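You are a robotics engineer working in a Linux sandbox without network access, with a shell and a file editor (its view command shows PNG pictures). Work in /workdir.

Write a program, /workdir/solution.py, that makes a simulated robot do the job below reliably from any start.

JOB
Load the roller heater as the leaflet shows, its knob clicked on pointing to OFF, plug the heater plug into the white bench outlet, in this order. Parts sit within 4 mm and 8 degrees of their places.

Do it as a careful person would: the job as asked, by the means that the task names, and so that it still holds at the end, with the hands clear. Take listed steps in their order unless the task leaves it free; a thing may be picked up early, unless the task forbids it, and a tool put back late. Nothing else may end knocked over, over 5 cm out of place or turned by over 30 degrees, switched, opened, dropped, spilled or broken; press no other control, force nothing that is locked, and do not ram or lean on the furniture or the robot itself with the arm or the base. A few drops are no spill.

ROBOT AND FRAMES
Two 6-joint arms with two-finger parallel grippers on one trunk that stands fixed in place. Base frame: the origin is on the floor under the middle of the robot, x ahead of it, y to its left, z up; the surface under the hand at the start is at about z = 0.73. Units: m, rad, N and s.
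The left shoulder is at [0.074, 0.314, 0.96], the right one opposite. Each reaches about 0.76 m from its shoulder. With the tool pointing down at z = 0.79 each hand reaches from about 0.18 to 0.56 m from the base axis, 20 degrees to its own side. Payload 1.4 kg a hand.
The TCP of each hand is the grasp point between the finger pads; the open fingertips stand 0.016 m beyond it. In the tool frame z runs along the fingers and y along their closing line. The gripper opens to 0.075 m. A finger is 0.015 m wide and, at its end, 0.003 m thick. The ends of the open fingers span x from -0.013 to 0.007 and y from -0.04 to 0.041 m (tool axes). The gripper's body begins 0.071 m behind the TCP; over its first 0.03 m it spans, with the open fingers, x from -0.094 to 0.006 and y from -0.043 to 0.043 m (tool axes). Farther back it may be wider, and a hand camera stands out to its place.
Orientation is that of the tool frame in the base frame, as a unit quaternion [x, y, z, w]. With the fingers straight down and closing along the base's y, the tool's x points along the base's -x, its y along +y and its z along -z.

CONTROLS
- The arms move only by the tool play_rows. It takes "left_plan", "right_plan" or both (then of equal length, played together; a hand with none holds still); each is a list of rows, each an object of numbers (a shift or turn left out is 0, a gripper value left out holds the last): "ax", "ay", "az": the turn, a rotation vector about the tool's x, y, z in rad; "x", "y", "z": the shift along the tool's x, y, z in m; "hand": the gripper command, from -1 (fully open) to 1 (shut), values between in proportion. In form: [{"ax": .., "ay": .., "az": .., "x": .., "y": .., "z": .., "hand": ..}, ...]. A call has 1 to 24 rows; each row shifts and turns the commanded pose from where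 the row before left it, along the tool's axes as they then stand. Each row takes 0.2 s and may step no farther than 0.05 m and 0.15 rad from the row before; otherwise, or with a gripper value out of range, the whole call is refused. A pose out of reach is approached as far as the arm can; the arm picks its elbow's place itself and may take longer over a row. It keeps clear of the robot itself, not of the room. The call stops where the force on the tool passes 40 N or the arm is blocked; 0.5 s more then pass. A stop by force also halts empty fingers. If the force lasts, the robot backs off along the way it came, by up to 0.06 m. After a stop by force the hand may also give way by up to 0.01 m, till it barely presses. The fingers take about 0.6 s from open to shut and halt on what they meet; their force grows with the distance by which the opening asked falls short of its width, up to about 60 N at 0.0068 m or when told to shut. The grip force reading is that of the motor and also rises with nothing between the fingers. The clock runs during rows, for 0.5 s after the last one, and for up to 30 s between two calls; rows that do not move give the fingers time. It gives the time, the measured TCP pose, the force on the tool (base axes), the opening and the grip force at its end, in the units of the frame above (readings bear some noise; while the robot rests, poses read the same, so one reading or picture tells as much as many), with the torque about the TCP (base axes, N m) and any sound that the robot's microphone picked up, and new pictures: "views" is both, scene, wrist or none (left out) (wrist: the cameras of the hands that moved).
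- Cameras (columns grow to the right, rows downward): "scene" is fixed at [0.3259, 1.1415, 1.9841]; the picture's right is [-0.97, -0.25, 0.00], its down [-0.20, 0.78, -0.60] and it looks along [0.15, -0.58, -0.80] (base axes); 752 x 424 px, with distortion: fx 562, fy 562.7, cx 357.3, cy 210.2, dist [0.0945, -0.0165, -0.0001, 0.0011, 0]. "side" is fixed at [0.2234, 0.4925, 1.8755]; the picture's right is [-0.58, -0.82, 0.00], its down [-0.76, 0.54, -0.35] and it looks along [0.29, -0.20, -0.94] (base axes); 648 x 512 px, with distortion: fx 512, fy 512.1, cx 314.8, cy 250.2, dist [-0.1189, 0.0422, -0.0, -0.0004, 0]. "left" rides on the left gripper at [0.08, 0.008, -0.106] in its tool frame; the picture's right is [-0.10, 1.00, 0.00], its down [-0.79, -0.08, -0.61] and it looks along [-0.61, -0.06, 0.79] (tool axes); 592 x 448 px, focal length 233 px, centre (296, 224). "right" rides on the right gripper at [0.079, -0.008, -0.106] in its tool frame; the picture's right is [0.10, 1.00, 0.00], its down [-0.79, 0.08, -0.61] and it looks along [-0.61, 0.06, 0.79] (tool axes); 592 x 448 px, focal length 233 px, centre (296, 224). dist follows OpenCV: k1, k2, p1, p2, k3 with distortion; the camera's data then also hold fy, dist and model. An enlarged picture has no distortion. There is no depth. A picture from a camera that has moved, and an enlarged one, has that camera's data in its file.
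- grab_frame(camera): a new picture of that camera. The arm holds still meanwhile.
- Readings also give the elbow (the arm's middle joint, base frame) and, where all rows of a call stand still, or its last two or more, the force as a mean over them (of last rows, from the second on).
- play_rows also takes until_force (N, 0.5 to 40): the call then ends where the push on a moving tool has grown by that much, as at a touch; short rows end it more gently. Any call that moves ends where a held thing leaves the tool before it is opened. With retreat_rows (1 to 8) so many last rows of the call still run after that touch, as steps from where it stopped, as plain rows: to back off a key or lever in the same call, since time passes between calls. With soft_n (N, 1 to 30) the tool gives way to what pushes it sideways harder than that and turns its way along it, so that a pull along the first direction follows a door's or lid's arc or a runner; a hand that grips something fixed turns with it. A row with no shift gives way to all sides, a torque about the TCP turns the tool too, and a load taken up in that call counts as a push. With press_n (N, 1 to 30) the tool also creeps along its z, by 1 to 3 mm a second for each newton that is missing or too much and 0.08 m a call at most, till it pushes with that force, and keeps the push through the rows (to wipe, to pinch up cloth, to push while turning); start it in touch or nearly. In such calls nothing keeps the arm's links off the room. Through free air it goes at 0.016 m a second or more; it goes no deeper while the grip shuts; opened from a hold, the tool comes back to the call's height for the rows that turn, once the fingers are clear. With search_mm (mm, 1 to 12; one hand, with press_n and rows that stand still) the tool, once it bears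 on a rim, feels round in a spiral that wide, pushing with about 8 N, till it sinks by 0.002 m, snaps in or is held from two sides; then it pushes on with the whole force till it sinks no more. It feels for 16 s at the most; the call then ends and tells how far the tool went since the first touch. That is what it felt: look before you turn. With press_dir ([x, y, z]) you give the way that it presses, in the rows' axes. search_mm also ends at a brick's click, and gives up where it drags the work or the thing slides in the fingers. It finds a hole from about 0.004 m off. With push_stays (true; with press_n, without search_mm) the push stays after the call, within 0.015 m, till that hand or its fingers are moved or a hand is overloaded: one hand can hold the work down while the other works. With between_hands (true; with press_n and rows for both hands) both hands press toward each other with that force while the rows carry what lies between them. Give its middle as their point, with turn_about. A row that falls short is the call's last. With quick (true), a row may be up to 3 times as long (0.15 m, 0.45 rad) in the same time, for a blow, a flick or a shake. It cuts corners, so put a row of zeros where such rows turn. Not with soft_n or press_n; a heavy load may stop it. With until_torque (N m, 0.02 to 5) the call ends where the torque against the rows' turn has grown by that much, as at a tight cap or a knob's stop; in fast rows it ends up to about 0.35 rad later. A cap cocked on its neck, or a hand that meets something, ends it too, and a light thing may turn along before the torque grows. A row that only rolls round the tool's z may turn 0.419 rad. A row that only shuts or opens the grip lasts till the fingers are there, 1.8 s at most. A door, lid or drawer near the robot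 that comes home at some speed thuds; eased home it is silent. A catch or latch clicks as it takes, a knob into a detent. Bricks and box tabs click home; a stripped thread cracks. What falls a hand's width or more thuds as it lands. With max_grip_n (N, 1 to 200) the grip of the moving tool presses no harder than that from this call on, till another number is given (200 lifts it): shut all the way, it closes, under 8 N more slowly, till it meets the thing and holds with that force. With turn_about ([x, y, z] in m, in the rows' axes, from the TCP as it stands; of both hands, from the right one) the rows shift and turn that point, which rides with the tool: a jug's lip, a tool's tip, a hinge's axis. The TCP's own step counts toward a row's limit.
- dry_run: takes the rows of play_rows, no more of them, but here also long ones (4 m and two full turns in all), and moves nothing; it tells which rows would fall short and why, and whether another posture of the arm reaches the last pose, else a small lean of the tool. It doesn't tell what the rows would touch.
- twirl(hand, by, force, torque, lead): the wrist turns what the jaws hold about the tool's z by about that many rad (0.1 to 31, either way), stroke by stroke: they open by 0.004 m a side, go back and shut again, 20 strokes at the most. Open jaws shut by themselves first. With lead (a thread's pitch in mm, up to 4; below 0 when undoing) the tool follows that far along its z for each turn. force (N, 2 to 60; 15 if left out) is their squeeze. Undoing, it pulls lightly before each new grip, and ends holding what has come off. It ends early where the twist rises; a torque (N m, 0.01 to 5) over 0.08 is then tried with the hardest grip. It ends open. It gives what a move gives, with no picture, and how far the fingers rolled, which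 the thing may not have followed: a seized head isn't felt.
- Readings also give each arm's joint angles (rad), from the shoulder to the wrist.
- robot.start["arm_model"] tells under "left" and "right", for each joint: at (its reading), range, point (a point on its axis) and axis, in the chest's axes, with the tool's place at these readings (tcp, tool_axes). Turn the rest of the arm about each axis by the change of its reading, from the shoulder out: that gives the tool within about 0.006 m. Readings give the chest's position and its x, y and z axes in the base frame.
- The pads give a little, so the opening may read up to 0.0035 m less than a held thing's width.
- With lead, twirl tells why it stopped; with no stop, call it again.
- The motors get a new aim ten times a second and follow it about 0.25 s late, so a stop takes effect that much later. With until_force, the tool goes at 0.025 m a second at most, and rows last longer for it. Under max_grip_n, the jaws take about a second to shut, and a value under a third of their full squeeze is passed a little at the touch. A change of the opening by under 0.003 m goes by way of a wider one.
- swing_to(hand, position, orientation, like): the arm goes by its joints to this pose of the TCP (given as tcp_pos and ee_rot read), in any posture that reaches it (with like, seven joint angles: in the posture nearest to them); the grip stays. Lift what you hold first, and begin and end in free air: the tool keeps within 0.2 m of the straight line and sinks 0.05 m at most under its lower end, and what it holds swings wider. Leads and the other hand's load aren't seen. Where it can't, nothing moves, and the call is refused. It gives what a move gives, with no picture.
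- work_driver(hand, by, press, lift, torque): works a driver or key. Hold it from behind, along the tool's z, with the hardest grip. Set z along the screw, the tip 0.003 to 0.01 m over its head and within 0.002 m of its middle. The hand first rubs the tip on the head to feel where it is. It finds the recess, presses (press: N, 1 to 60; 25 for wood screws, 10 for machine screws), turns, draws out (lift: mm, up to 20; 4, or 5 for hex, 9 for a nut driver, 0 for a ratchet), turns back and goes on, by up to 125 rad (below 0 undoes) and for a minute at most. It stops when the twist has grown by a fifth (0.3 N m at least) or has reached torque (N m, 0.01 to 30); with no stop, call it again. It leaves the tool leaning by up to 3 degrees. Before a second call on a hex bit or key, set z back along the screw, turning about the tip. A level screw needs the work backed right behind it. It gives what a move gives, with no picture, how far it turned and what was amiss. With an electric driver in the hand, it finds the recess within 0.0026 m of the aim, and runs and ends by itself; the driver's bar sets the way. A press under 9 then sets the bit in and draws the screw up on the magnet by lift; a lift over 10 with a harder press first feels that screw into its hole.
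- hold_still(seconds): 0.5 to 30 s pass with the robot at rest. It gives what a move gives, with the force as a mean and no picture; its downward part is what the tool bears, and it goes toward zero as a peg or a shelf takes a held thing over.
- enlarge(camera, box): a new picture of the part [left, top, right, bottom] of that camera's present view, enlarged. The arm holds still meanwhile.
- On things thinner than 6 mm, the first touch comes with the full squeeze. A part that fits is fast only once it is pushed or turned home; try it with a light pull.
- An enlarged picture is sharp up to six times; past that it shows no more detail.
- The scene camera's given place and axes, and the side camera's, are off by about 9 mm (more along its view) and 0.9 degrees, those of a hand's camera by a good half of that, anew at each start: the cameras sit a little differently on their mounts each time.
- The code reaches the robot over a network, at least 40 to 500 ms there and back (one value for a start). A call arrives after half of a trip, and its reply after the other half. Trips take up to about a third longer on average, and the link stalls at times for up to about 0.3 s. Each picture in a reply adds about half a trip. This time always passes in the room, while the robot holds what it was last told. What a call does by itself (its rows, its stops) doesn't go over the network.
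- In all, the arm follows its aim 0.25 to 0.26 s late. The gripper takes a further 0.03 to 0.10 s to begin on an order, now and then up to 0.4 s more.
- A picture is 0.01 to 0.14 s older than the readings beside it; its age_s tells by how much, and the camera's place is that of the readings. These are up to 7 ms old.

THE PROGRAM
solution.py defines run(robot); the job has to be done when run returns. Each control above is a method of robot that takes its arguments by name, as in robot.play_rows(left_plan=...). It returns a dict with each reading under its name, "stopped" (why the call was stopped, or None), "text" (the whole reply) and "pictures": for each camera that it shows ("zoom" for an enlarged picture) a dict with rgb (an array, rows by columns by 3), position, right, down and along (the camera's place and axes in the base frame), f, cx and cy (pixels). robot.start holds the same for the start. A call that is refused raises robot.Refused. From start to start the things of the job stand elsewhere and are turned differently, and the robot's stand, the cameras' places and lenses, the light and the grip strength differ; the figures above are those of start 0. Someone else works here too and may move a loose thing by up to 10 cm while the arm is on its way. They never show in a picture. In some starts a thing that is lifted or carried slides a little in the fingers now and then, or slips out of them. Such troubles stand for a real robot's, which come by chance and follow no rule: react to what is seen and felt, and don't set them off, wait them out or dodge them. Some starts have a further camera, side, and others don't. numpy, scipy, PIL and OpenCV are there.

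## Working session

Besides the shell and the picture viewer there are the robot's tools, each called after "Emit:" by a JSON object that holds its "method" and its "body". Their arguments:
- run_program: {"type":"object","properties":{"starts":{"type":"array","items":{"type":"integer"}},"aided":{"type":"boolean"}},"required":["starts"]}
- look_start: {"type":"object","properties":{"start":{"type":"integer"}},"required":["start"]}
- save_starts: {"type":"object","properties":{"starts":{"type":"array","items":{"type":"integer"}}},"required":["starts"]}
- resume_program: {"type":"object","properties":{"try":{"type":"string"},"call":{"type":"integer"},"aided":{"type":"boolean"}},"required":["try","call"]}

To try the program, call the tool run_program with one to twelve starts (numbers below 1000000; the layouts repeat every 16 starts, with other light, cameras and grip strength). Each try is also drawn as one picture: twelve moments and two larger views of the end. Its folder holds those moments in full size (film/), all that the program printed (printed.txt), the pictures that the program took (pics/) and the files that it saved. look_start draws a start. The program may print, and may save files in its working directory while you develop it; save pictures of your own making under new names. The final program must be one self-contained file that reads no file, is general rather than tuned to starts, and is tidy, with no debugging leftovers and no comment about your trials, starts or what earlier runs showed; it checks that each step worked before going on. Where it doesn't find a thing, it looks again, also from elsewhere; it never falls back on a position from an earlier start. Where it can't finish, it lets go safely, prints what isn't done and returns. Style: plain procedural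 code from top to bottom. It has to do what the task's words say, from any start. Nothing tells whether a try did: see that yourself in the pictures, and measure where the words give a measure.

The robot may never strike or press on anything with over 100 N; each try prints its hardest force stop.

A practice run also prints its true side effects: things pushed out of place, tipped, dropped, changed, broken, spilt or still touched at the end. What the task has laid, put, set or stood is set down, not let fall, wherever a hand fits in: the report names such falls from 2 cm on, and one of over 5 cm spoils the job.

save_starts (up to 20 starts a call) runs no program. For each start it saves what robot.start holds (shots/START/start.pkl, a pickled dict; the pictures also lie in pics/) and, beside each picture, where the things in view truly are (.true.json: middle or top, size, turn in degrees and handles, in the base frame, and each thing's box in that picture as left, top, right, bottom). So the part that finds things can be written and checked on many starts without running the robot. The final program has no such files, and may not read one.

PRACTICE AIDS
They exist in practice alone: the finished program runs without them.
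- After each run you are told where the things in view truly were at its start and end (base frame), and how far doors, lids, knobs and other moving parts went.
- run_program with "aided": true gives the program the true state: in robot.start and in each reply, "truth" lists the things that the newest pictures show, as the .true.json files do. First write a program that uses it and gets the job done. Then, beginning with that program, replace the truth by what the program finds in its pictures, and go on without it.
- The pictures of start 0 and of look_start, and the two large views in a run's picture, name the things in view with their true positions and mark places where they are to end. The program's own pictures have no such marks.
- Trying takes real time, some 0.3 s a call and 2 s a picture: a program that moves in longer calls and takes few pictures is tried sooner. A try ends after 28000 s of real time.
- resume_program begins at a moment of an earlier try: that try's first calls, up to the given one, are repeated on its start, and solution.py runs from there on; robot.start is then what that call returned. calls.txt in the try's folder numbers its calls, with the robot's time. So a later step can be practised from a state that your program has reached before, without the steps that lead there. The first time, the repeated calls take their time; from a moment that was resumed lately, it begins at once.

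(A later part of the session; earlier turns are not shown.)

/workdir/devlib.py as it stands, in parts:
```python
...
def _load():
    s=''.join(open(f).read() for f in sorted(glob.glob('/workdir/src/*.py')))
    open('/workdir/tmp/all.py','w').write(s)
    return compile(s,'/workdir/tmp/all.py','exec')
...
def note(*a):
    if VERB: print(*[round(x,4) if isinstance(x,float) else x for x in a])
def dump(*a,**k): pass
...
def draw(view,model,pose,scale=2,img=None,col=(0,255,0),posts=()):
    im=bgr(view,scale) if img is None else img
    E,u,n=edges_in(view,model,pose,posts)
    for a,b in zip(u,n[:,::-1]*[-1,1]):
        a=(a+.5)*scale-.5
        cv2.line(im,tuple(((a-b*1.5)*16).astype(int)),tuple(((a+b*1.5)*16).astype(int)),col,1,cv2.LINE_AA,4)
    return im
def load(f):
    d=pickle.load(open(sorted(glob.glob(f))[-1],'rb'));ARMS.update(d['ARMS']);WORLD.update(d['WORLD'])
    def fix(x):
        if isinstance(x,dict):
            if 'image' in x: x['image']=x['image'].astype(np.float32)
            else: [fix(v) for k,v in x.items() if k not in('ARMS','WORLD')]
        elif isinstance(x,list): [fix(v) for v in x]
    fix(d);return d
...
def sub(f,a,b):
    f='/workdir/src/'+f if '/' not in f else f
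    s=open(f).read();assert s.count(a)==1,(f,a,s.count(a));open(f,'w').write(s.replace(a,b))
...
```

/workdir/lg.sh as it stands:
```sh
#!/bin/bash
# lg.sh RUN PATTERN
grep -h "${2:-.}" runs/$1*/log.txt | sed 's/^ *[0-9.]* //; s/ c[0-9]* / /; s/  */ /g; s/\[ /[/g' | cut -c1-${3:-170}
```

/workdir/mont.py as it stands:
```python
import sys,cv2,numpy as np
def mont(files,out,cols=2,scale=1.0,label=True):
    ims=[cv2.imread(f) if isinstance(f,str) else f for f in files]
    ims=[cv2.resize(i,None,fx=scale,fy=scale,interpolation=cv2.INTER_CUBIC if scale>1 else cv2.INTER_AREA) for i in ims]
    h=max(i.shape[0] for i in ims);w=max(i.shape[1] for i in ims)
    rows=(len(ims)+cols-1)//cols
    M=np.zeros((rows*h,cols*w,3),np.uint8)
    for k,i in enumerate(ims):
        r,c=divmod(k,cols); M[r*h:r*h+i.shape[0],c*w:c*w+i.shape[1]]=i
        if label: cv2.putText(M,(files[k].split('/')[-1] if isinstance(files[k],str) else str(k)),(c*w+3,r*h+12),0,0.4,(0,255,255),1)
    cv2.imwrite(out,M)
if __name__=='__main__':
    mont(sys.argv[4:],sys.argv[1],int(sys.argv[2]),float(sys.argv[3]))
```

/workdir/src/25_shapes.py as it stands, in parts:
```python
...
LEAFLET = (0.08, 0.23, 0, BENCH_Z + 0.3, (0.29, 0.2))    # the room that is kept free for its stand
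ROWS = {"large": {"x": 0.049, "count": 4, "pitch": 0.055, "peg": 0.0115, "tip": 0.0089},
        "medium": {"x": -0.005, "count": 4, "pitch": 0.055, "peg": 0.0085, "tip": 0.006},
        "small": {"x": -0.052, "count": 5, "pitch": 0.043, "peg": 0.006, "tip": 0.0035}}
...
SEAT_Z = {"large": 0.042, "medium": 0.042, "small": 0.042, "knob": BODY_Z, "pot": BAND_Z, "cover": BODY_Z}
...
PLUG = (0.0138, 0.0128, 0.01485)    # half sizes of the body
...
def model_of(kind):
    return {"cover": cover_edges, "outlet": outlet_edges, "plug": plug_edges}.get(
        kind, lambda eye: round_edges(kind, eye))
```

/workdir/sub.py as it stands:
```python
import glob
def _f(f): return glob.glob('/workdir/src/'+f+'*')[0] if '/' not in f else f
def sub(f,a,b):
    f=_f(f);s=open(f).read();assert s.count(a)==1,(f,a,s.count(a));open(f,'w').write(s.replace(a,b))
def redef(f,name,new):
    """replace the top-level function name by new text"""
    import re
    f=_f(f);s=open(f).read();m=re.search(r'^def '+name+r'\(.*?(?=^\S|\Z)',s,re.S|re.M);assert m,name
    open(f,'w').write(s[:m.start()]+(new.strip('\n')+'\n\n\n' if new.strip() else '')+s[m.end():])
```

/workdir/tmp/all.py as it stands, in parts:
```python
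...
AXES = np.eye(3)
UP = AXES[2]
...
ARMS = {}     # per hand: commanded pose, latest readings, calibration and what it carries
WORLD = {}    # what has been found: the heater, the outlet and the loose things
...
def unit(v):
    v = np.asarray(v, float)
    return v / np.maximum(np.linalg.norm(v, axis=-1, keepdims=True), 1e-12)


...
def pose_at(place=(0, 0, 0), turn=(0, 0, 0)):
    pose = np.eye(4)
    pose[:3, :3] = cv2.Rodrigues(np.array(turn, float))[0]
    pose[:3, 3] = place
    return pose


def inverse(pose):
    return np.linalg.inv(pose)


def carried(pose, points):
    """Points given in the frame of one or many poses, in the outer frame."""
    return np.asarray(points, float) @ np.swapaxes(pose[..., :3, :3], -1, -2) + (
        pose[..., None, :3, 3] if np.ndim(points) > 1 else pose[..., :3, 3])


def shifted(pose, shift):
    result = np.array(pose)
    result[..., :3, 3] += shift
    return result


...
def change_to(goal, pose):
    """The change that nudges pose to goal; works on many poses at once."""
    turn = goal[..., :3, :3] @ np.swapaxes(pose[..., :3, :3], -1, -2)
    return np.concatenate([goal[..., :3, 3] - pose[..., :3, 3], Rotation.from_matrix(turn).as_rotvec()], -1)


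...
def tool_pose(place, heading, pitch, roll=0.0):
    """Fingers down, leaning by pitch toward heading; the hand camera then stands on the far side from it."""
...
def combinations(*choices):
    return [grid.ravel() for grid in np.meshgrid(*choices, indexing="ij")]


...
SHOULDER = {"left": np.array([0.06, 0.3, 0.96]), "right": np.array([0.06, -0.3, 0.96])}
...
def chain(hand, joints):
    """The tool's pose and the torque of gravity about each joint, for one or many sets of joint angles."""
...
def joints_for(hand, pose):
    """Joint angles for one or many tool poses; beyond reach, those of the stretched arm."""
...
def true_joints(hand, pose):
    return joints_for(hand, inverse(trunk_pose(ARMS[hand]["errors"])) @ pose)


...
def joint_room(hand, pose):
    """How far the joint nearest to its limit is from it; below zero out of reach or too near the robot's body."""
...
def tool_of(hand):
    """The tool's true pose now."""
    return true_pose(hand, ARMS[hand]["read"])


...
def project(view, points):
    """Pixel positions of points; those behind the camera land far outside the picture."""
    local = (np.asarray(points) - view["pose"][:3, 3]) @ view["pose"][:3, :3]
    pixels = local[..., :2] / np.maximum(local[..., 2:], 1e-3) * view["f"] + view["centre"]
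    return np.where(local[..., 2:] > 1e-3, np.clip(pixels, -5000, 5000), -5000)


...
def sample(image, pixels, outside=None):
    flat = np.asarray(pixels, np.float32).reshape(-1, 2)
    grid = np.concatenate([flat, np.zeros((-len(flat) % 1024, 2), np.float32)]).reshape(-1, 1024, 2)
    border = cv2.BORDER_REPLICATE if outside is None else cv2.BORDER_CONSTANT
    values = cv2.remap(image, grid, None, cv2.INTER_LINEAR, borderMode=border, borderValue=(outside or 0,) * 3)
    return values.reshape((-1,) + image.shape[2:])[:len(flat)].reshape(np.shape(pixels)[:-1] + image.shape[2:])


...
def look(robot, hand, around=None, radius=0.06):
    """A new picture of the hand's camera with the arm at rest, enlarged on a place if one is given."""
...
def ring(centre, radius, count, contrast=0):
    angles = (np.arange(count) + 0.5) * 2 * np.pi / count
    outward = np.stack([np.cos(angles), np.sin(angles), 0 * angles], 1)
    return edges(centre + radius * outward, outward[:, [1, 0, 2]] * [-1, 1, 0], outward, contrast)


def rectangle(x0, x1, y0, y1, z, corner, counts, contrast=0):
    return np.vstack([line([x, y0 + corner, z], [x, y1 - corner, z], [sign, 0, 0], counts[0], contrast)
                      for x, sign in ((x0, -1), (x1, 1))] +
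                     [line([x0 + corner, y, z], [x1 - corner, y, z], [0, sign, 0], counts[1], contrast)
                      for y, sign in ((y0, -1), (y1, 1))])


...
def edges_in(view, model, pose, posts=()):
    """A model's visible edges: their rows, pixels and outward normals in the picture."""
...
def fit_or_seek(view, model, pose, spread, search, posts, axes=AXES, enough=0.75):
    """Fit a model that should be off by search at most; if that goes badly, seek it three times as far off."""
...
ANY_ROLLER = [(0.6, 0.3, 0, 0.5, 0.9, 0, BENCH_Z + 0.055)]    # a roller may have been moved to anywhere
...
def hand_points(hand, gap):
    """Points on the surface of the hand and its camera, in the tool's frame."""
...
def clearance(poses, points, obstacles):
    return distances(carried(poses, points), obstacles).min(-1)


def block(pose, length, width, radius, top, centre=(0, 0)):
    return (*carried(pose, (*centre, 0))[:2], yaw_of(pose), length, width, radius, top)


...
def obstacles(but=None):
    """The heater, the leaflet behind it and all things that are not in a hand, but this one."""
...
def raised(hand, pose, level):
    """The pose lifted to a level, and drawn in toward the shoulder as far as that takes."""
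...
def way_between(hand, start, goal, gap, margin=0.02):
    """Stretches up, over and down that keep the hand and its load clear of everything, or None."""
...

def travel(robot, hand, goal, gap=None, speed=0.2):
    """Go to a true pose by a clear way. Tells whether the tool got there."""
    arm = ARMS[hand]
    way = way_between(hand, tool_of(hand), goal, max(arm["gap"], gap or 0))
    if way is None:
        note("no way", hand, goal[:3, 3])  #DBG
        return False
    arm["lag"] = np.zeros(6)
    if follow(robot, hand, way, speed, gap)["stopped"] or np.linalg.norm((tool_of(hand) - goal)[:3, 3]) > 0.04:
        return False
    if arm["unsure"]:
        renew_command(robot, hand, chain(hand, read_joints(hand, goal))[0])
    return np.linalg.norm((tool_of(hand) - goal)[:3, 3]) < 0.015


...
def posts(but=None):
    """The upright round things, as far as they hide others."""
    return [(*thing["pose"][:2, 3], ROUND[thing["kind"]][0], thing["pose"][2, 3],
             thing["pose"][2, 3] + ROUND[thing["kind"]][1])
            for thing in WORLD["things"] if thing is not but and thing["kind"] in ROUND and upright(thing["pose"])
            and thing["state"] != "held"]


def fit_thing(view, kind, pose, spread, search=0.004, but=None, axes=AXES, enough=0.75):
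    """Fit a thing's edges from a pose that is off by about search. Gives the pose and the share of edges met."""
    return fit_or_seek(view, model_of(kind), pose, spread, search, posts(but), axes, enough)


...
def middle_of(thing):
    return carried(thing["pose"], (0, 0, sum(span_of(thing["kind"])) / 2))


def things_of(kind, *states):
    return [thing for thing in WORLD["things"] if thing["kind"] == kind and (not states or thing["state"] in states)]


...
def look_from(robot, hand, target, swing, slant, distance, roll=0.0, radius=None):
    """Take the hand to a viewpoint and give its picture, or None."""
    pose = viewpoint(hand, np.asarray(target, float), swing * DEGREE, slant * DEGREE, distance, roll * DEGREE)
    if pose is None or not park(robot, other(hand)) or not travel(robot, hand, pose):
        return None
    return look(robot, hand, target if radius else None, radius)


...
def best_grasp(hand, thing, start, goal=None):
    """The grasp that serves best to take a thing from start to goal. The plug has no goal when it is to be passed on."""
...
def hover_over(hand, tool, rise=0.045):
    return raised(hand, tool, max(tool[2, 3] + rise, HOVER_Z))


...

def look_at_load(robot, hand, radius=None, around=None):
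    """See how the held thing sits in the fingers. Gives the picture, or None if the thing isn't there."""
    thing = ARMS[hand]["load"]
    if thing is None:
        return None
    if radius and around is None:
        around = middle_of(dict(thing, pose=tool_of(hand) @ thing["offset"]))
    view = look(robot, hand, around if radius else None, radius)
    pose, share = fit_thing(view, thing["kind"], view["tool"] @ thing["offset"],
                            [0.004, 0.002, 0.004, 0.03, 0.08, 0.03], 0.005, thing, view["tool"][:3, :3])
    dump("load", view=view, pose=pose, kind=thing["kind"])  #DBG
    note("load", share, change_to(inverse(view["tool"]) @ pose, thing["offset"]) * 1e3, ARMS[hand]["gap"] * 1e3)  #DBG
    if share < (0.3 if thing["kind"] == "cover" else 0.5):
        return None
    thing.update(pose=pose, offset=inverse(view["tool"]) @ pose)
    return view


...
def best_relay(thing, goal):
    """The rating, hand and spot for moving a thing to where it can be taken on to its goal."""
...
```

```bash
cd /workdir && python - <<'E'
from sub import *
redef('80','plugged_in','''
def plugged_in(robot, hand):
    """Look from low down whether the plug's dark body reaches down to the white face of the outlet."""
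    expected = things_of("outlet")[0]["pose"]
    foot, face = rectangle(-PLUG[0], PLUG[0], -PLUG[1], PLUG[1], 0.004, 0.005, (8, 8)), ring([0, 0, 0], 0.03, 16)
    for swing in (None, 0, -20):
        view = (look(robot, hand, expected[:3, 3], 0.07) if swing is None
                else look_from(robot, hand, expected[:3, 3], swing, 60, 0.2, 0, 0.07))
        if view is None:
            continue
        outlet, share = fit_or_seek(view, filled_outlet_edges, expected, [0.003] * 3 + [0.01, 0.01, 0.02], 0.004, ())
        front = foot[foot[:, 6:9] @ unit(carried(inverse(outlet), view["pose"][:3, 3])) > 0.4]
        dark, white = (sample(view["image"], project(view, carried(outlet, rows[:, :3]))).mean(1) for rows in (front, face))
        dump("plugged", view=view, pose=outlet, kind="outlet")  #DBG
        note("plugged", share, np.percentile(dark, 80) / np.median(white) if len(dark) else None)  #DBG
        if share > 0.4 and len(dark) and np.percentile(dark, 80) < 0.42 * np.median(white):
            return True
    return False
''')
E
cat > t29.py <<'E'
from devlib import *
for f in sorted(glob.glob('runs/*/d*plugged.pkl')):
    d=load(f);look=lambda *a:d['view'];look_from=lambda *a:None
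    print(f,plugged_in(None,'left'))
E
python t29.py; grep -n "plug_body_edges" src/*; python - <<'E'
from devlib import *
ims=[]
for n in (248,251,260):
    d=load(f'runs/020_start14/d0{n}_load.pkl');v=d['view'];t=ARMS['left']['load']
    im=draw(v,model_of('medium'),d['pose'],1);im=draw(v,model_of('medium'),v['tool']@t['offset'],1,im,(0,0,255));ims.append(im[::-1,::-1])
    print(t['offset'])
mont(ims,'tmp/a.png',3,1)
E
./lg.sh 020_start14 . | sed -n '/#235/,/#251/p' | head -40
```

```text
src/25_shapes.py:85:def plug_body_edges(eye):
src/25_shapes.py:103:    return np.vstack([plug_body_edges(eye), pins[~behind_plug(pins, eye)]])
[[-0.494 -0.043 -0.868  0.051]
 [-0.087  0.996 -0.     0.   ]
 [ 0.865  0.076 -0.496  0.033]
 [ 0.     0.     0.     1.   ]]
[[-0.494 -0.043 -0.868  0.051]
 [-0.087  0.996 -0.     0.   ]
 [ 0.865  0.076 -0.496  0.033]
 [ 0.     0.     0.     1.   ]]
[[-0.494 -0.043 -0.868  0.051]
 [-0.087  0.996 -0.     0.   ]
 [ 0.865  0.076 -0.496  0.033]
 [ 0.     0.     0.     1.   ]]
#235 heater 0.7802 [-0. -0.26 0.95 0.03 3.28 -2.02]
#235 sits 0.8226 [0.14 -0.06 -0.11 -1.28 -8.26 0.08]
#235 load_part medium -5.7209
#235 relay -5.5647 left (array([0.42, 0.3 , 0.73]), array([-0., -0., 1.]))
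#235 approach left medium [779.76 134.16 730.41] -5.7209 67.9719
#239 hover 1.0 [0.34 0.15 -1.04]
#241 settle left 0 [0.79 -2.91 -3.36 1.21 0.87 -6.64]
#242 settle left 1 [-1.41 -1.77 -3.32 3. 8.96 -4.34]
#243 settle left 2 [-0.8 1.32 -2.1 -2.37 2.71 2.76]
#244 grip 29.9 29.6 [4.14 -2.29 9.78 -1.71 -28.22 -5.11]
#244 tool_for -0.2059
#248 load 0.1714 [-12.65 1.59 -4.74 1. -15.85 -1.7 ] 30.0
#248 tool_for -0.3906
#248 tool_for -0.3906
#251 load 0.3636 [3.57 -11.2 1.11 -3.19 27.09 5.9 ] 29.9Traceback (most recent call last):
  File "/workdir/t29.py", line 4, in <module>
    print(f,plugged_in(None,'left'))
            ~~~~~~~~~~^^^^^^^^^^^^^
  File "/workdir/tmp/all.py", line 2014, in plugged_in
    view = (look(robot, hand, expected[:3, 3], 0.07) if swing is None
            ~~~~^^^^^^^^^^^^^^^^^^^^^^^^^^^^^^^^^^^^
  File "/workdir/tmp/all.py", line 394, in look
    take_readings(robot.hold_still(seconds=0.6))
                  ^^^^^^^^^^^^^^^^
AttributeError: 'NoneType' object has no attribute 'hold_still'
```

View /workdir/tmp/a.png

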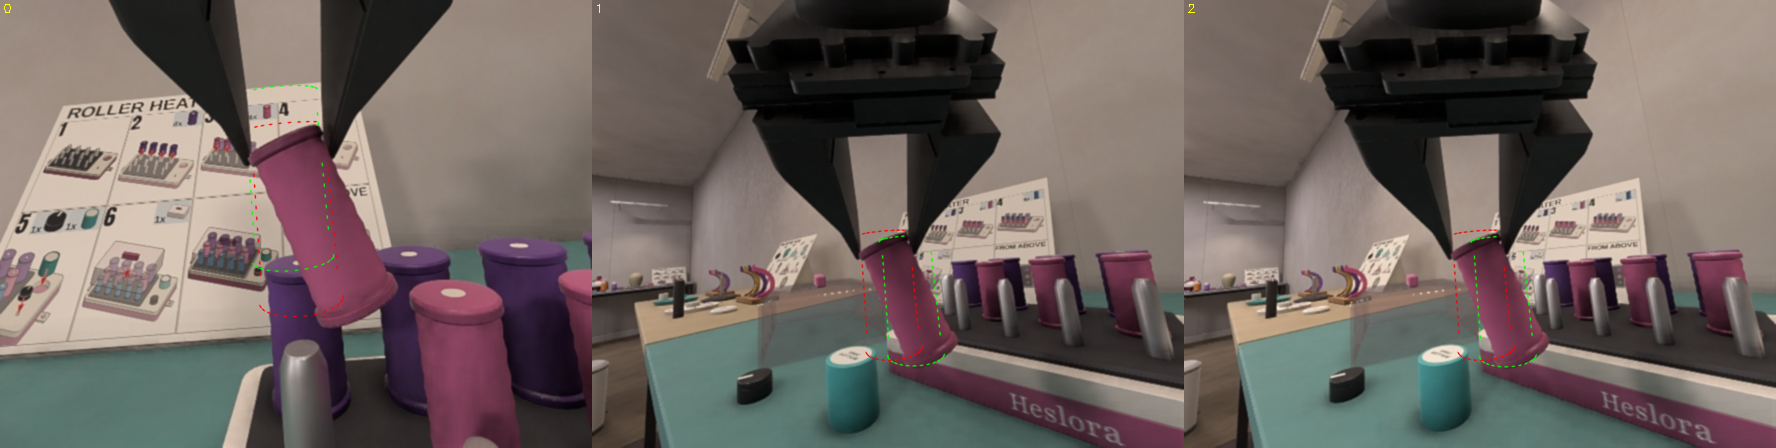

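```bash
cd /workdir && sed -n '/^def fit_thing/,/^def /p;/^def posts/,/^def /p' src/*.py; cat > t29.py <<'E'
exec(open('devlib.py').read())
for f in sorted(glob.glob('runs/*/d*plugged.pkl')):
    d=load(f);look=lambda *a:d['view'];look_from=lambda *a:None
    print(f,plugged_in(None,'left'))
E
python t29.py; cat > t30.py <<'E'
exec(open('devlib.py').read())
d=load('runs/020_start14/d0101_world.pkl')
t=[t for t in things_of('medium') if t['pose'][0,3]>.7][0]
goal=WORLD["heater"] @ pose_at((ROWS["medium"]["x"], 0, SEAT_Z["medium"]))
sc,h,spot=best_relay(t,goal);g=best_grasp('left',t,t['pose'],spot);hv=hover_over('left',g['tool'])
print(sc,g['rating'],hv,true_joints('left',hv),joint_room('left',hv),joint_room('left',tool_of('left')),true_joints('left',tool_of('left')))
start=tool_of('left');pts=hand_points('left',0.075)
for level in np.arange(.83,1.15,.03):
    top, over = raised('left', start, level), raised('left', hv, level)
    ends = joints_for('left', np.array([top, over]));arc = chain('left', np.linspace(*ends, 30))[0]
    print(round(level,2),joint_room('left',arc).min().round(3),joint_room('left',arc).argmin(),clearance(arc,pts,obstacles()+ANY_ROLLER).min().round(3),clearance(arc,pts,obstacles()+ANY_ROLLER).argmin(),over[:3,3])
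print(clearance(hv,pts,[block(WORLD["heater"], *LEAFLET)]))
E
python t30.py
```

```text
def posts(but=None):
    """The upright round things, as far as they hide others."""
    return [(*thing["pose"][:2, 3], ROUND[thing["kind"]][0], thing["pose"][2, 3],
             thing["pose"][2, 3] + ROUND[thing["kind"]][1])
            for thing in WORLD["things"] if thing is not but and thing["kind"] in ROUND and upright(thing["pose"])
            and thing["state"] != "held"]


def fit_thing(view, kind, pose, spread, search=0.004, but=None, axes=AXES, enough=0.75):
def fit_thing(view, kind, pose, spread, search=0.004, but=None, axes=AXES, enough=0.75):
    """Fit a thing's edges from a pose that is off by about search. Gives the pose and the share of edges met."""
    return fit_or_seek(view, model_of(kind), pose, spread, search, posts(but), axes, enough)


# ---------------------------------------------------------------- the list of things
# A thing has a kind, a pose, a state ("loose", "held" or "placed") and the quality of its last sighting.

def blocks_of(thing):
plugged 0.6395 0.21381427
runs/020_start1/d0577_plugged.pkl True
plugged 0.7375 0.21495384
runs/020_start1/d0581_plugged.pkl True
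plugged 0.7442 0.19994812
runs/020_start13/d0489_plugged.pkl True
plugged 0.6235 0.61050564
runs/022_start1/d0229_plugged.pkl False
plugged 0.7647 0.68812525
runs/022_start13/d0208_plugged.pkl False
plugged 0.7126 0.5398265
runs/022_start6/d0209_plugged.pkl False
plugged 0.7176 0.5970009
runs/022_start9/d0231_plugged.pkl False
-5.529909456798492 -5.529909456798492 [[ 0.188  0.623  0.759  0.773]
 [ 0.731  0.427 -0.532  0.139]
 [-0.656  0.655 -0.375  0.83 ]
 [ 0.     0.     0.     1.   ]] [-0.179  1.356  2.403 -0.09  -0.398  0.956] 0.33914243829120316 0.04234302622727815 [ 0.352  0.722  2.136  1.392  0.018 -0.434]
0.83 0.042 0 -0.005 27 [0.773 0.139 0.83 ]
0.86 0.042 0 -0.004 27 [0.773 0.139 0.86 ]
0.89 0.042 0 -0.004 27 [0.773 0.139 0.89 ]
0.92 0.042 0 -0.003 27 [0.773 0.139 0.92 ]
0.95 0.003 0 -0.003 27 [0.773 0.139 0.95 ]
0.98 0.007 0 0.001 28 [0.765 0.141 0.98 ]
1.01 -0.393 0 0.006 28 [0.757 0.142 1.01 ]
1.04 -1.0 0 0.026 28 [0.746 0.145 1.04 ]
1.07 -1.0 0 0.03 0 [0.73  0.149 1.07 ]
1.1 -1.0 0 0.03 0 [0.714 0.152 1.1  ]
1.13 -1.0 0 0.03 0 [0.695 0.157 1.13 ]
0.0062573245
```

```bash
cd /workdir && python - <<'E'
from sub import *
sub('35','''def travel(robot, hand, goal, gap=None, speed=0.2):''','''def drawn_in(hand, pose):
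    return shifted(pose, 0.1 * unit((SHOULDER[hand] - pose[:3, 3]) * [1, 1, 0]) + 0.03 * UP)


def way_to(hand, goal, gap):
    """A clear way from here to a goal, if need be by way of poses nearer to the robot, or None."""
    start = tool_of(hand)
    back, ahead = drawn_in(hand, start), drawn_in(hand, goal)
    for stops in ([], [ahead], [back], [back, ahead], [rest_pose(hand)], [back, rest_pose(hand), ahead]):
        legs = [way_between(hand, *ends, gap) for ends in zip([start] + stops, stops + [goal])]
        if all(legs):
            return sum(legs, [])
    return None


def travel(robot, hand, goal, gap=None, speed=0.2):''')
sub('35','way = way_between(hand, tool_of(hand), goal, max(arm["gap"], gap or 0))','way = way_to(hand, goal, max(arm["gap"], gap or 0))')
redef('35','park','''
def rest_pose(hand):
    side = 1 if hand == "left" else -1
    return tool_pose((0.25, 0.52 * side, 0.98), 0.5 * side, 0.0)


def park(robot, hand):
    return np.linalg.norm((rest_pose(hand) - tool_of(hand))[:3, 3]) < 0.03 or travel(robot, hand, rest_pose(hand))
''')
redef('60','look_at_load','''
def fit_in_hand(view, thing, offset, search=0.005, enough=0.75):
    return fit_thing(view, thing["kind"], view["tool"] @ offset, [0.004, 0.002, 0.004, 0.03, 0.08, 0.03], search, thing,
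                     view["tool"][:3, :3], enough)


def seek_in_hand(view, thing):
    """Fit the held thing from many guesses of how it may have swung or slid between the pads."""
    pinch, axis = pose_at((0, 0, 0.007)), thing["offset"][:3, 2]
    across = unit(np.cross(AXES[1], axis))
    guesses = [pinch @ pose_at(turn=swing * AXES[1]) @ pose_at(slide * axis, tilt * across) @ inverse(pinch) @ thing["offset"]
               for swing, tilt, slide in zip(*combinations(np.arange(-3, 4) * 0.25, np.arange(-3, 4) * 0.16, (-0.008, 0, 0.008)))]
    fits = sorted((fit_in_hand(view, thing, guess, enough=0) for guess in guesses), key=lambda fit: -fit[1])
    return max((fit_in_hand(view, thing, inverse(view["tool"]) @ pose, 0.003, 0) for pose, _ in fits[:8]), key=lambda fit: fit[1])


def look_at_load(robot, hand, radius=None, around=None):
    """See how the held thing sits in the fingers. Gives the picture, or None if the thing isn't there."""
    thing = ARMS[hand]["load"]
    if thing is None:
        return None
    if radius and around is None:
        around = middle_of(dict(thing, pose=tool_of(hand) @ thing["offset"]))
    view = look(robot, hand, around if radius else None, radius)
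    enough = 0.3 if thing["kind"] == "cover" else 0.5
    pose, share = fit_in_hand(view, thing, thing["offset"])
    if share < enough + 0.05:
        note("seek in hand", share)  #DBG
        pose, share = max((pose, share + 0.05), seek_in_hand(view, thing), key=lambda fit: fit[1])
        share -= 0.05
    dump("load", view=view, pose=pose, kind=thing["kind"])  #DBG
    note("load", share, change_to(inverse(view["tool"]) @ pose, thing["offset"]) * 1e3, ARMS[hand]["gap"] * 1e3)  #DBG
    if share < enough or ARMS[hand]["load"] is None:
        return None
    thing.update(pose=pose, offset=inverse(view["tool"]) @ pose)
    return view
''')
E
cat > t31.py <<'E'
exec(open('devlib.py').read())
ims=[]
for n in (248,251,260):
    d=load(f'runs/020_start14/d0{n}_load.pkl');v=d['view'];t=ARMS['left']['load'];look=lambda *a:v
    t0=time.time();r=look_at_load(None,'left');print(time.time()-t0)
    ims.append(draw(v,model_of('medium'),t['pose'],1)[::-1,::-1])
mont(ims,'tmp/a.png',3,1)
E
python t31.py; cat >> t30.py <<'E'
t0=time.time();w=way_to('left',hv,0.075);print(w and [len(x) for x in w],time.time()-t0)
E
python t30.py | tail -1
```

```text
seek in hand 0.2222
load 0.5081 [   8.482  -16.139  -44.269   48.688  702.695 -305.585] 30.0
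3.5066606998443604
seek in hand 0.4091
load 0.7227 [   2.29   -19.703    4.192  164.89    17.02  -292.861] 29.9
3.645036458969116
seek in hand 0.5
load 0.7595 [   3.679  -18.317   -2.323  152.175   63.761 -281.041] 29.8
3.210510492324829
[46, 1, 1, 22, 1] 0.6717965602874756
```

View /workdir/tmp/a.png

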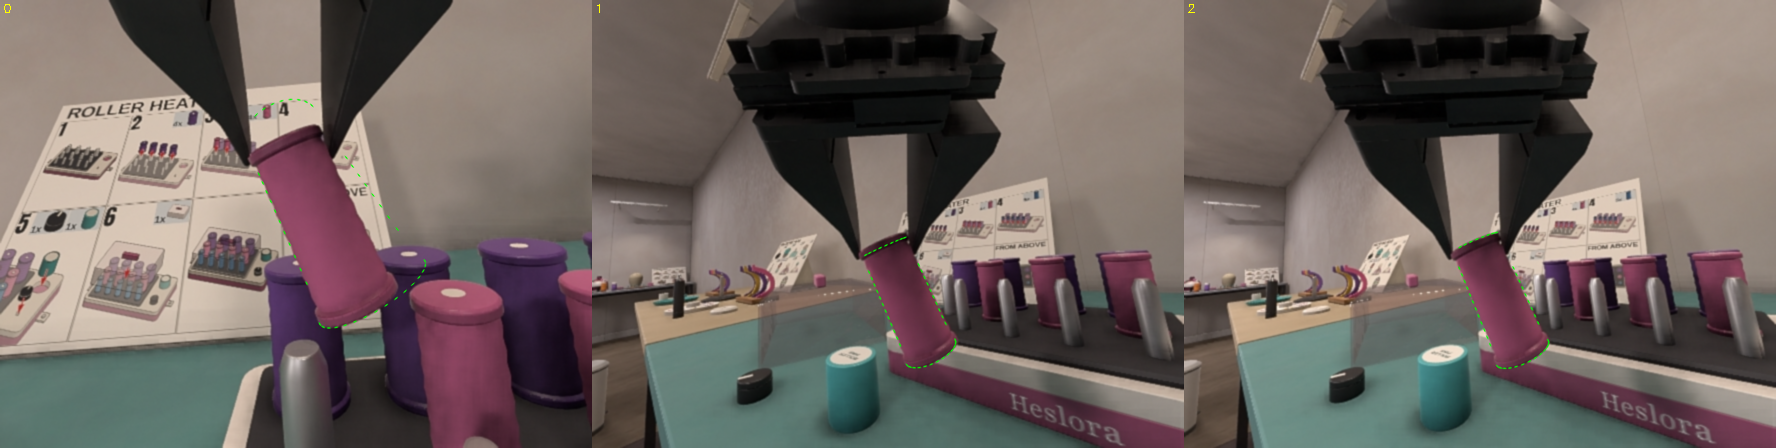

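```bash
cd /workdir && cat > t31.py <<'E'
exec(open('devlib.py').read())
d=load(f'runs/020_start14/d0260_load.pkl');v=d['view'];t=ARMS['left']['load'];look=lambda *a:v
look_at_load(None,'left');good=t['offset']
d=load(f'runs/020_start14/d0248_load.pkl');v=d['view'];t=ARMS['left']['load']
p,s=fit_in_hand(v,t,good);print(s,change_to(inverse(v['tool'])@p,t['offset'])*1e3,len(edges_in(v,model_of('medium'),p,posts(t))[0]))
q,s=seek_in_hand(v,t);print(s,len(edges_in(v,model_of('medium'),q,posts(t))[0]),len(edges_in(v,model_of('medium'),q)[0]))
mont([draw(v,model_of('medium'),x,1,posts=posts(t))[::-1,::-1] for x in (p,q)],'tmp/a.png',2,1)
E
python t31.py
```

```text
seek in hand 0.5
load 0.7595 [   3.679  -18.317   -2.323  152.175   63.761 -281.041] 29.8
0.7142857142857143 [   3.711  -18.742   -3.405  152.704   94.585 -290.038] 42
0.5581395348837209 43 43
```

View /workdir/tmp/a.png

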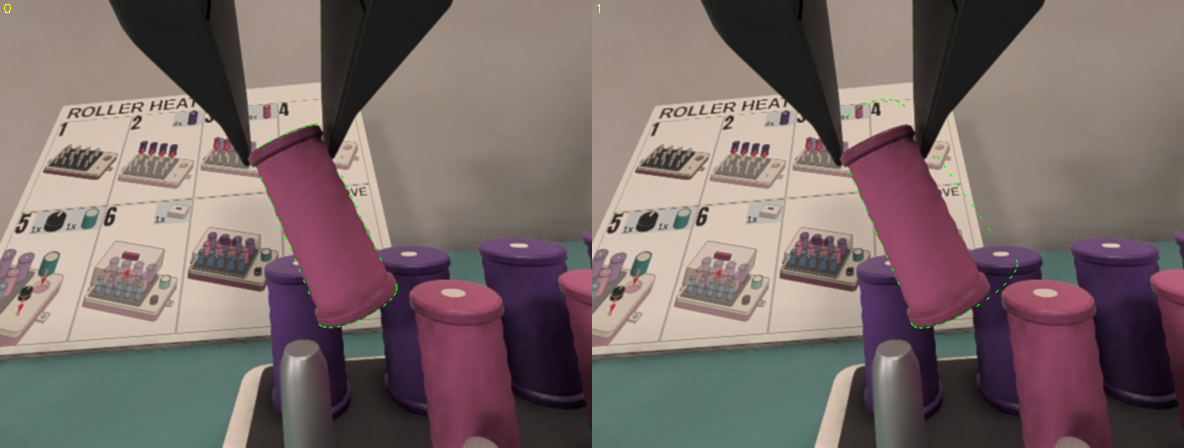

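```bash
cd /workdir && ls src && wc -l src/* && cat build.py && cat t31.py
```

```text
10_base.py
20_arm.py
25_shapes.py
30_vision.py
35_move.py
40_calib.py
42_find.py
44_things.py
45_survey.py
55_plan.py
60_handle.py
70_jobs.py
80_plug.py
90_run.py
    96 src/10_base.py
   107 src/20_arm.py
   126 src/25_shapes.py
   310 src/30_vision.py
   263 src/35_move.py
   121 src/40_calib.py
   179 src/42_find.py
   106 src/44_things.py
   126 src/45_survey.py
   135 src/55_plan.py
   259 src/60_handle.py
   115 src/70_jobs.py
   142 src/80_plug.py
    28 src/90_run.py
  2113 total
"""build.py EXPERIMENT.py [STATE.pkl]  -> solution.py for practice;  build.py final -> the clean program"""
import sys,glob,re,pickle,base64,zlib
src=''.join(open(f).read() for f in sorted(glob.glob('/workdir/src/*.py')))
if sys.argv[1]=='final':
    out=''.join(l for l in src.splitlines(True) if '#DBG' not in l).rstrip()+'\n'
else:
    out=src.replace('def run(robot):','def run_job(robot):')+open('/workdir/harness.py').read()
    if len(sys.argv)>2:
        d=pickle.load(open(sys.argv[2],'rb'));d={k:d[k] for k in('ARMS','WORLD','n')}
        out+='import base64,zlib\n_S=_pk.loads(zlib.decompress(base64.b64decode(%r)))\n'%base64.b64encode(zlib.compress(pickle.dumps(d)))
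        out+='def restore():\n    ARMS.update(_S["ARMS"]);WORLD.update(_S["WORLD"]);_LOG["n"]=_S["n"]\n'
    out+=open(sys.argv[1]).read()+'''
def run(robot):
    import traceback
    try: experiment(_Spy(robot))
    except Exception: note(traceback.format_exc()); print(traceback.format_exc()[-600:])
    note("end")
'''
compile(out,'solution.py','exec');open('/workdir/solution.py','w').write(out)
exec(open('devlib.py').read())
d=load(f'runs/020_start14/d0260_load.pkl');v=d['view'];t=ARMS['left']['load'];look=lambda *a:v
look_at_load(None,'left');good=t['offset']
d=load(f'runs/020_start14/d0248_load.pkl');v=d['view'];t=ARMS['left']['load']
p,s=fit_in_hand(v,t,good);print(s,change_to(inverse(v['tool'])@p,t['offset'])*1e3,len(edges_in(v,model_of('medium'),p,posts(t))[0]))
q,s=seek_in_hand(v,t);print(s,len(edges_in(v,model_of('medium'),q,posts(t))[0]),len(edges_in(v,model_of('medium'),q)[0]))
mont([draw(v,model_of('medium'),x,1,posts=posts(t))[::-1,::-1] for x in (p,q)],'tmp/a.png',2,1)
```

```bash
cd /workdir && cat src/60_handle*
```

```text
# ---------------------------------------------------------------- taking and putting

GRIP_FORCE = 35
PRESSES = {"knob": (7, 9, 13, 9, 17), "plug": (6, 16, 18, 22, 26, 30)}
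HOVER_Z = BENCH_Z + 0.1


def aligned(kind, pose, like):
    """Of a thing's symmetric poses, the one nearest to another."""
    poses = pose @ symmetries_of(kind)
    return poses[np.linalg.norm(change_to(poses, like), axis=1).argmin()]


def hover_over(hand, tool, rise=0.045):
    return raised(hand, tool, max(tool[2, 3] + rise, HOVER_Z))


def approach(robot, hand, thing, goal):
    """Hover over a thing and see where exactly it is. Gives the grasp that serves for its goal, or None."""
    kind = thing["kind"]
    for _ in range(4):
        planned = thing["pose"]
        grasp = best_grasp(hand, thing, planned, goal)
        note("approach", hand, kind, planned[:3, 3] * 1e3, grasp["rating"], np.arccos(-grasp.get("tool", AXES)[2, 2]) / DEGREE)  #DBG
        if (np.isinf(grasp["rating"]) or not park(robot, other(hand))
                or not travel(robot, hand, hover_over(hand, grasp["tool"]), grasp["gap"])):
            break
        view = look(robot, hand)
        thing["quality"] = 0.0
        notice(view)
        pose, share = fit_on_bench(view, kind, thing["pose"], but=thing)
        dump("hover", view=view, pose=pose, kind=kind)  #DBG
        note("hover", share, (pose - planned)[:3, 3] * 1e3)  #DBG
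        if share < 0.5 or not any(thing is known for known in WORLD["things"]):
            forget(thing)
            break
        thing["pose"] = aligned(kind, pose, planned)
        grasp["tool"] = thing["pose"] @ inverse(planned) @ grasp["tool"]
        if (np.linalg.norm((pose - planned)[:3, 3]) < 0.012
                and np.isfinite(rating(hand, grasp["tool"][None], grasp["gap"], obstacles(but=thing))[0])):
            return grasp
    return None


def take(robot, hand, thing, goal=None):
    """Pick a thing up so that it can be put at its goal. Tells whether the hand holds it."""
    grasp = approach(robot, hand, thing, goal)
    if grasp is None:
        return False
    tool, tight = grasp["tool"], grasp["gap"] - grasp["width"] < 0.01
    ready = settle(robot, hand, shifted(tool, 0.025 * UP), 0.001) if tight else move(robot, hand, hover_over(hand, tool, 0.03))
    if ready and settle(robot, hand, tool, 0.001 if tight else 0.002):
        held = grip(robot, hand, GRIP_FORCE)
        note("grip", held * 1e3, grasp["width"] * 1e3, change_to(tool_of(hand), tool) * 1e3)  #DBG
        if abs(held - grasp["width"] + 0.001) < 0.004:
            missed = carried(inverse(tool_of(hand)), tool[:3, 3]) * [1, 0, 1]
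            thing.update(state="held", offset=shifted(inverse(grasp["hold"]), missed), width=held)
            ARMS[hand]["load"] = thing
            return True
        set_gap(robot, hand, grasp["gap"])
    move(robot, hand, hover_over(hand, tool))
    return False


def fit_in_hand(view, thing, offset, search=0.005, enough=0.75):
    return fit_thing(view, thing["kind"], view["tool"] @ offset, [0.004, 0.002, 0.004, 0.03, 0.08, 0.03], search, thing,
                     view["tool"][:3, :3], enough)


def seek_in_hand(view, thing):
    """Fit the held thing from many guesses of how it may have swung or slid between the pads."""
    pinch, axis = pose_at((0, 0, 0.007)), thing["offset"][:3, 2]
    across = unit(np.cross(AXES[1], axis))
    guesses = [pinch @ pose_at(turn=swing * AXES[1]) @ pose_at(slide * axis, tilt * across) @ inverse(pinch) @ thing["offset"]
               for swing, tilt, slide in zip(*combinations(np.arange(-3, 4) * 0.25, np.arange(-3, 4) * 0.16, (-0.008, 0, 0.008)))]
    fits = sorted((fit_in_hand(view, thing, guess, enough=0) for guess in guesses), key=lambda fit: -fit[1])
    return max((fit_in_hand(view, thing, inverse(view["tool"]) @ pose, 0.003, 0) for pose, _ in fits[:8]), key=lambda fit: fit[1])


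def look_at_load(robot, hand, radius=None, around=None):
    """See how the held thing sits in the fingers. Gives the picture, or None if the thing isn't there."""
    thing = ARMS[hand]["load"]
    if thing is None:
        return None
    if radius and around is None:
        around = middle_of(dict(thing, pose=tool_of(hand) @ thing["offset"]))
    view = look(robot, hand, around if radius else None, radius)
    enough = 0.3 if thing["kind"] == "cover" else 0.5
    pose, share = fit_in_hand(view, thing, thing["offset"])
    if share < enough + 0.05:
        note("seek in hand", share)  #DBG
        pose, share = max((pose, share + 0.05), seek_in_hand(view, thing), key=lambda fit: fit[1])
        share -= 0.05
    dump("load", view=view, pose=pose, kind=thing["kind"])  #DBG
    note("load", share, change_to(inverse(view["tool"]) @ pose, thing["offset"]) * 1e3, ARMS[hand]["gap"] * 1e3)  #DBG
    if share < enough or ARMS[hand]["load"] is None:
        return None
    thing.update(pose=pose, offset=inverse(view["tool"]) @ pose)
    return view


def heater_in(view):
    """The heater's pose as this picture shows it, in which the arm's errors of the moment cancel, or None."""
    pose, share = fit_or_seek(view, heater_edges, WORLD["heater"], [0.003] * 3 + [0.005] * 3, 0.004, posts(), enough=0.65)
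    note("heater", share, change_to(pose, WORLD["heater"]) * 1e3)  #DBG
    return pose if share > 0.35 else WORLD["heater"]


def tool_for(hand, goal):
    """The best tool pose that has the held thing at a goal, or None."""
    thing = ARMS[hand]["load"]
    if thing is None:
        return None
    tools = goal @ symmetries_of(thing["kind"]) @ inverse(thing["offset"])
    rated = rating(hand, tools, min(ARMS[hand]["gap"] + LEAVING_SLACK, OPEN_GAP), obstacles(),
                   lift_for(thing["kind"], goal), least=-0.0015)
    note("tool_for", rated.max())  #DBG
    return tools[rated.argmax()] if np.isfinite(rated.max()) else None


def let_go(robot, hand, pose, slack=LEAVING_SLACK):
    """Open the fingers on the held thing, which then rests at this pose, and lift the hand off it."""
    arm = ARMS[hand]
    if arm["load"] is not None:
        arm["load"].update(pose=pose, state="loose", quality=0.0, missed=0)
        arm["load"] = None
    play(robot, hand, [arm["command"]] * 2, arm["gap"] + slack + 0.002)
    move(robot, hand, hover_over(hand, tool_of(hand)))


def set_down(robot, hand, spot):
    """Put the held thing on a free spot of the bench. Tells whether it is there."""
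    thing = ARMS[hand]["load"]
    for rise in (0.07, None):
        tool = tool_for(hand, spot)
        if tool is None or rise and not (travel(robot, hand, hover_over(hand, tool, rise)) and look_at_load(robot, hand)):
            return False
    spot = tool @ thing["offset"]
    if not (travel(robot, hand, hover_over(hand, tool, 0.07)) and settle(robot, hand, shifted(tool, 0.01 * UP), 0.004)):
        return False
    move(robot, hand, shifted(tool, -0.003 * UP), 0.04)
    note("set down", change_to(tool_of(hand), tool) * 1e3, ARMS[hand]["force"])  #DBG
    let_go(robot, hand, pose_at((*spot[:2, 3], BENCH_Z), yaw_of(spot) * UP) if upright(spot) else spot)
    return True


def slide_down(robot, hand, tool, entry):
    """Lower the load to a pose. Tells whether it went in, rather than coming to rest on an edge."""
    for height in (entry - 0.014, -0.001):
        move(robot, hand, shifted(tool, height * UP), 0.05)
        note("lower", height, change_to(tool_of(hand), tool) * 1e3, ARMS[hand]["force"])  #DBG
        short = (tool_of(hand) - tool)[2, 3] - height
        if short > 0.009:
            return False
    if short > 0.003:
        move(robot, hand, shifted(tool, -(short + 0.001) * UP), 0.05)
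    return True


def pressing(hand, force):
    """The command that makes the soft joints press the load down where it is, as straight as the wrist allows."""
    joints = true_joints(hand, tool_of(hand))
    places = (chain(hand, joints + np.vstack([np.zeros(6), 1e-6 * np.eye(6)]))[0] @ ARMS[hand]["load"]["offset"])[:, :3, 3]
    bends = (places[1:] - places[0]) / 1e-6 / STIFFNESS[:, None]
    down = -force * bends[:, 2]
    sideways = np.linalg.solve(bends[3:5, :2], np.clip(down[3:5], -WRIST_BEND, WRIST_BEND) - down[3:5])
    return chain(hand, joints_for(hand, ARMS[hand]["read"]) + down + bends[:, :2] @ sideways)[0]


def bend_to(robot, hand, command, **options):
    """Take the command to a pose with all joints alike, so that the push keeps its direction."""
    start, goal = joints_for(hand, np.array([ARMS[hand]["command"], command]))
    steps = np.linspace(start, goal, 2 + int(np.abs(goal - start).sum() / 0.07))[1:]
    play(robot, hand, chain(hand, steps)[0], leash=1.0, **options)


def feel_in(robot, hand, tool, entry):
    """Dip the load toward a close fit, each time where that is likeliest to be, till it sinks in."""
    arm = ARMS[hand]
    shifts = np.transpose(combinations(*[np.arange(-0.003, 0.0031, 0.00025)] * 2, [0]))
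    chances = np.exp(-0.5 * (shifts ** 2).sum(1) / 0.0011 ** 2)
    for attempt in range(14):
        aim = shifted(tool, shifts[chances.argmax()] + (entry - 0.011) * UP)
        way = [shifted(aim, 0.018 * UP)[None], aim[None]]
        if follow(robot, hand, way[not attempt:], 0.04)["stopped"] or arm["load"] is None:
            break
        landed = (tool_of(hand) - tool)[:3, 3]
        note("feel", shifts[chances.argmax(), :2] * 1e3, change_to(tool_of(hand), tool) * 1e3, arm["force"])  #DBG
        if landed[2] < entry - 0.0025:
            return True
        arm["lag"][:2] += 0.5 * (shifts[chances.argmax()] - landed)[:2]
        chances *= 1 - 0.85 * np.exp(-0.5 * ((shifts - landed)[:, :2] ** 2).sum(1) / 0.0007 ** 2)
    return False


def click_in(robot, hand, tool, entry):
    """Feel the load into a close fit and press it down, ever harder, till it clicks. Tells whether it did."""
    arm = ARMS[hand]
    WORLD["clicked"] = False
    WORLD["aim"] = tool  #DBG
    dump("aim", tool=tool)  #DBG
    if not feel_in(robot, hand, tool, entry):
        return False
    for force in PRESSES[arm["load"]["kind"]]:
        if arm["load"] is None or WORLD["clicked"]:
            break
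        if force < 10:
            bend_to(robot, hand, pressing(hand, force))
        else:
            bend_to(robot, hand, pressing(hand, force + 8), until_force=force)
        note("pushed", force, change_to(tool_of(hand), tool) * 1e3, arm["force"])  #DBG
        bend_to(robot, hand, shifted(arm["read"], 0.001 * UP))
    return WORLD["clicked"]


def put_on_heater(robot, hand, seat):
    """Lower the held thing onto its seat on the heater. Tells whether it sits there."""
    thing = ARMS[hand]["load"]
    kind, goal = thing["kind"], WORLD["heater"] @ seat
    above = lift_for(kind, goal) * UP
    for _ in range(4):
        tool = tool_for(hand, goal)
        if tool is None or not travel(robot, hand, shifted(tool, above)):
            return False
        seat = inverse(WORLD["heater"]) @ aligned(kind, goal, tool @ thing["offset"])
        view = look_at_load(robot, hand, None if kind == "cover" else 0.08, goal[:3, 3] + above)
        if view is None:
            return False
        tool = heater_in(view) @ seat @ inverse(thing["offset"])
        if not settle(robot, hand, shifted(tool, (ENTRY[kind] + 0.005) * UP)) or ARMS[hand]["load"] is None:
            continue
        if (click_in if kind == "knob" else slide_down)(robot, hand, tool, ENTRY[kind]):
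            let_go(robot, hand, WORLD["heater"] @ seat, 0.012 if kind in ("knob", "cover") else LEAVING_SLACK)
            return sits(robot, hand, thing, seat)
        move(robot, hand, shifted(tool, above))
    return False


def sits(robot, hand, thing, seat):
    """Look whether a thing sits on its seat, if need be from other sides too, and if so mark it as placed."""
    kind = thing["kind"]
    middle, radius = middle_of(dict(thing, pose=WORLD["heater"] @ seat)), 0.3 if kind == "cover" else 0.09
    for swing in (None, 25, -25):
        view = look(robot, hand, middle, radius) if swing is None else look_from(robot, hand, middle, swing, 40, 0.22, 0, radius)
        if view is None:
            continue
        goal = heater_in(view) @ seat
        pose, share = fit_thing(view, kind, goal, [0.002, 0.002, 0.004, 0.03, 0.03, 0.1], 0.004, thing)
        dump("sits", view=view, pose=pose, kind=kind)  #DBG
        note("sits", share, change_to(pose, goal) * 1e3)  #DBG
        miss = change_to(aligned(kind, pose, goal), goal)
        if share > 0.5 and np.linalg.norm(miss[:3]) < 0.0032 and np.linalg.norm(miss[3:]) < 6 * DEGREE:
            thing["state"] = "placed"
            return True
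        if share > 0.5:
            thing["pose"] = pose
    return False
```

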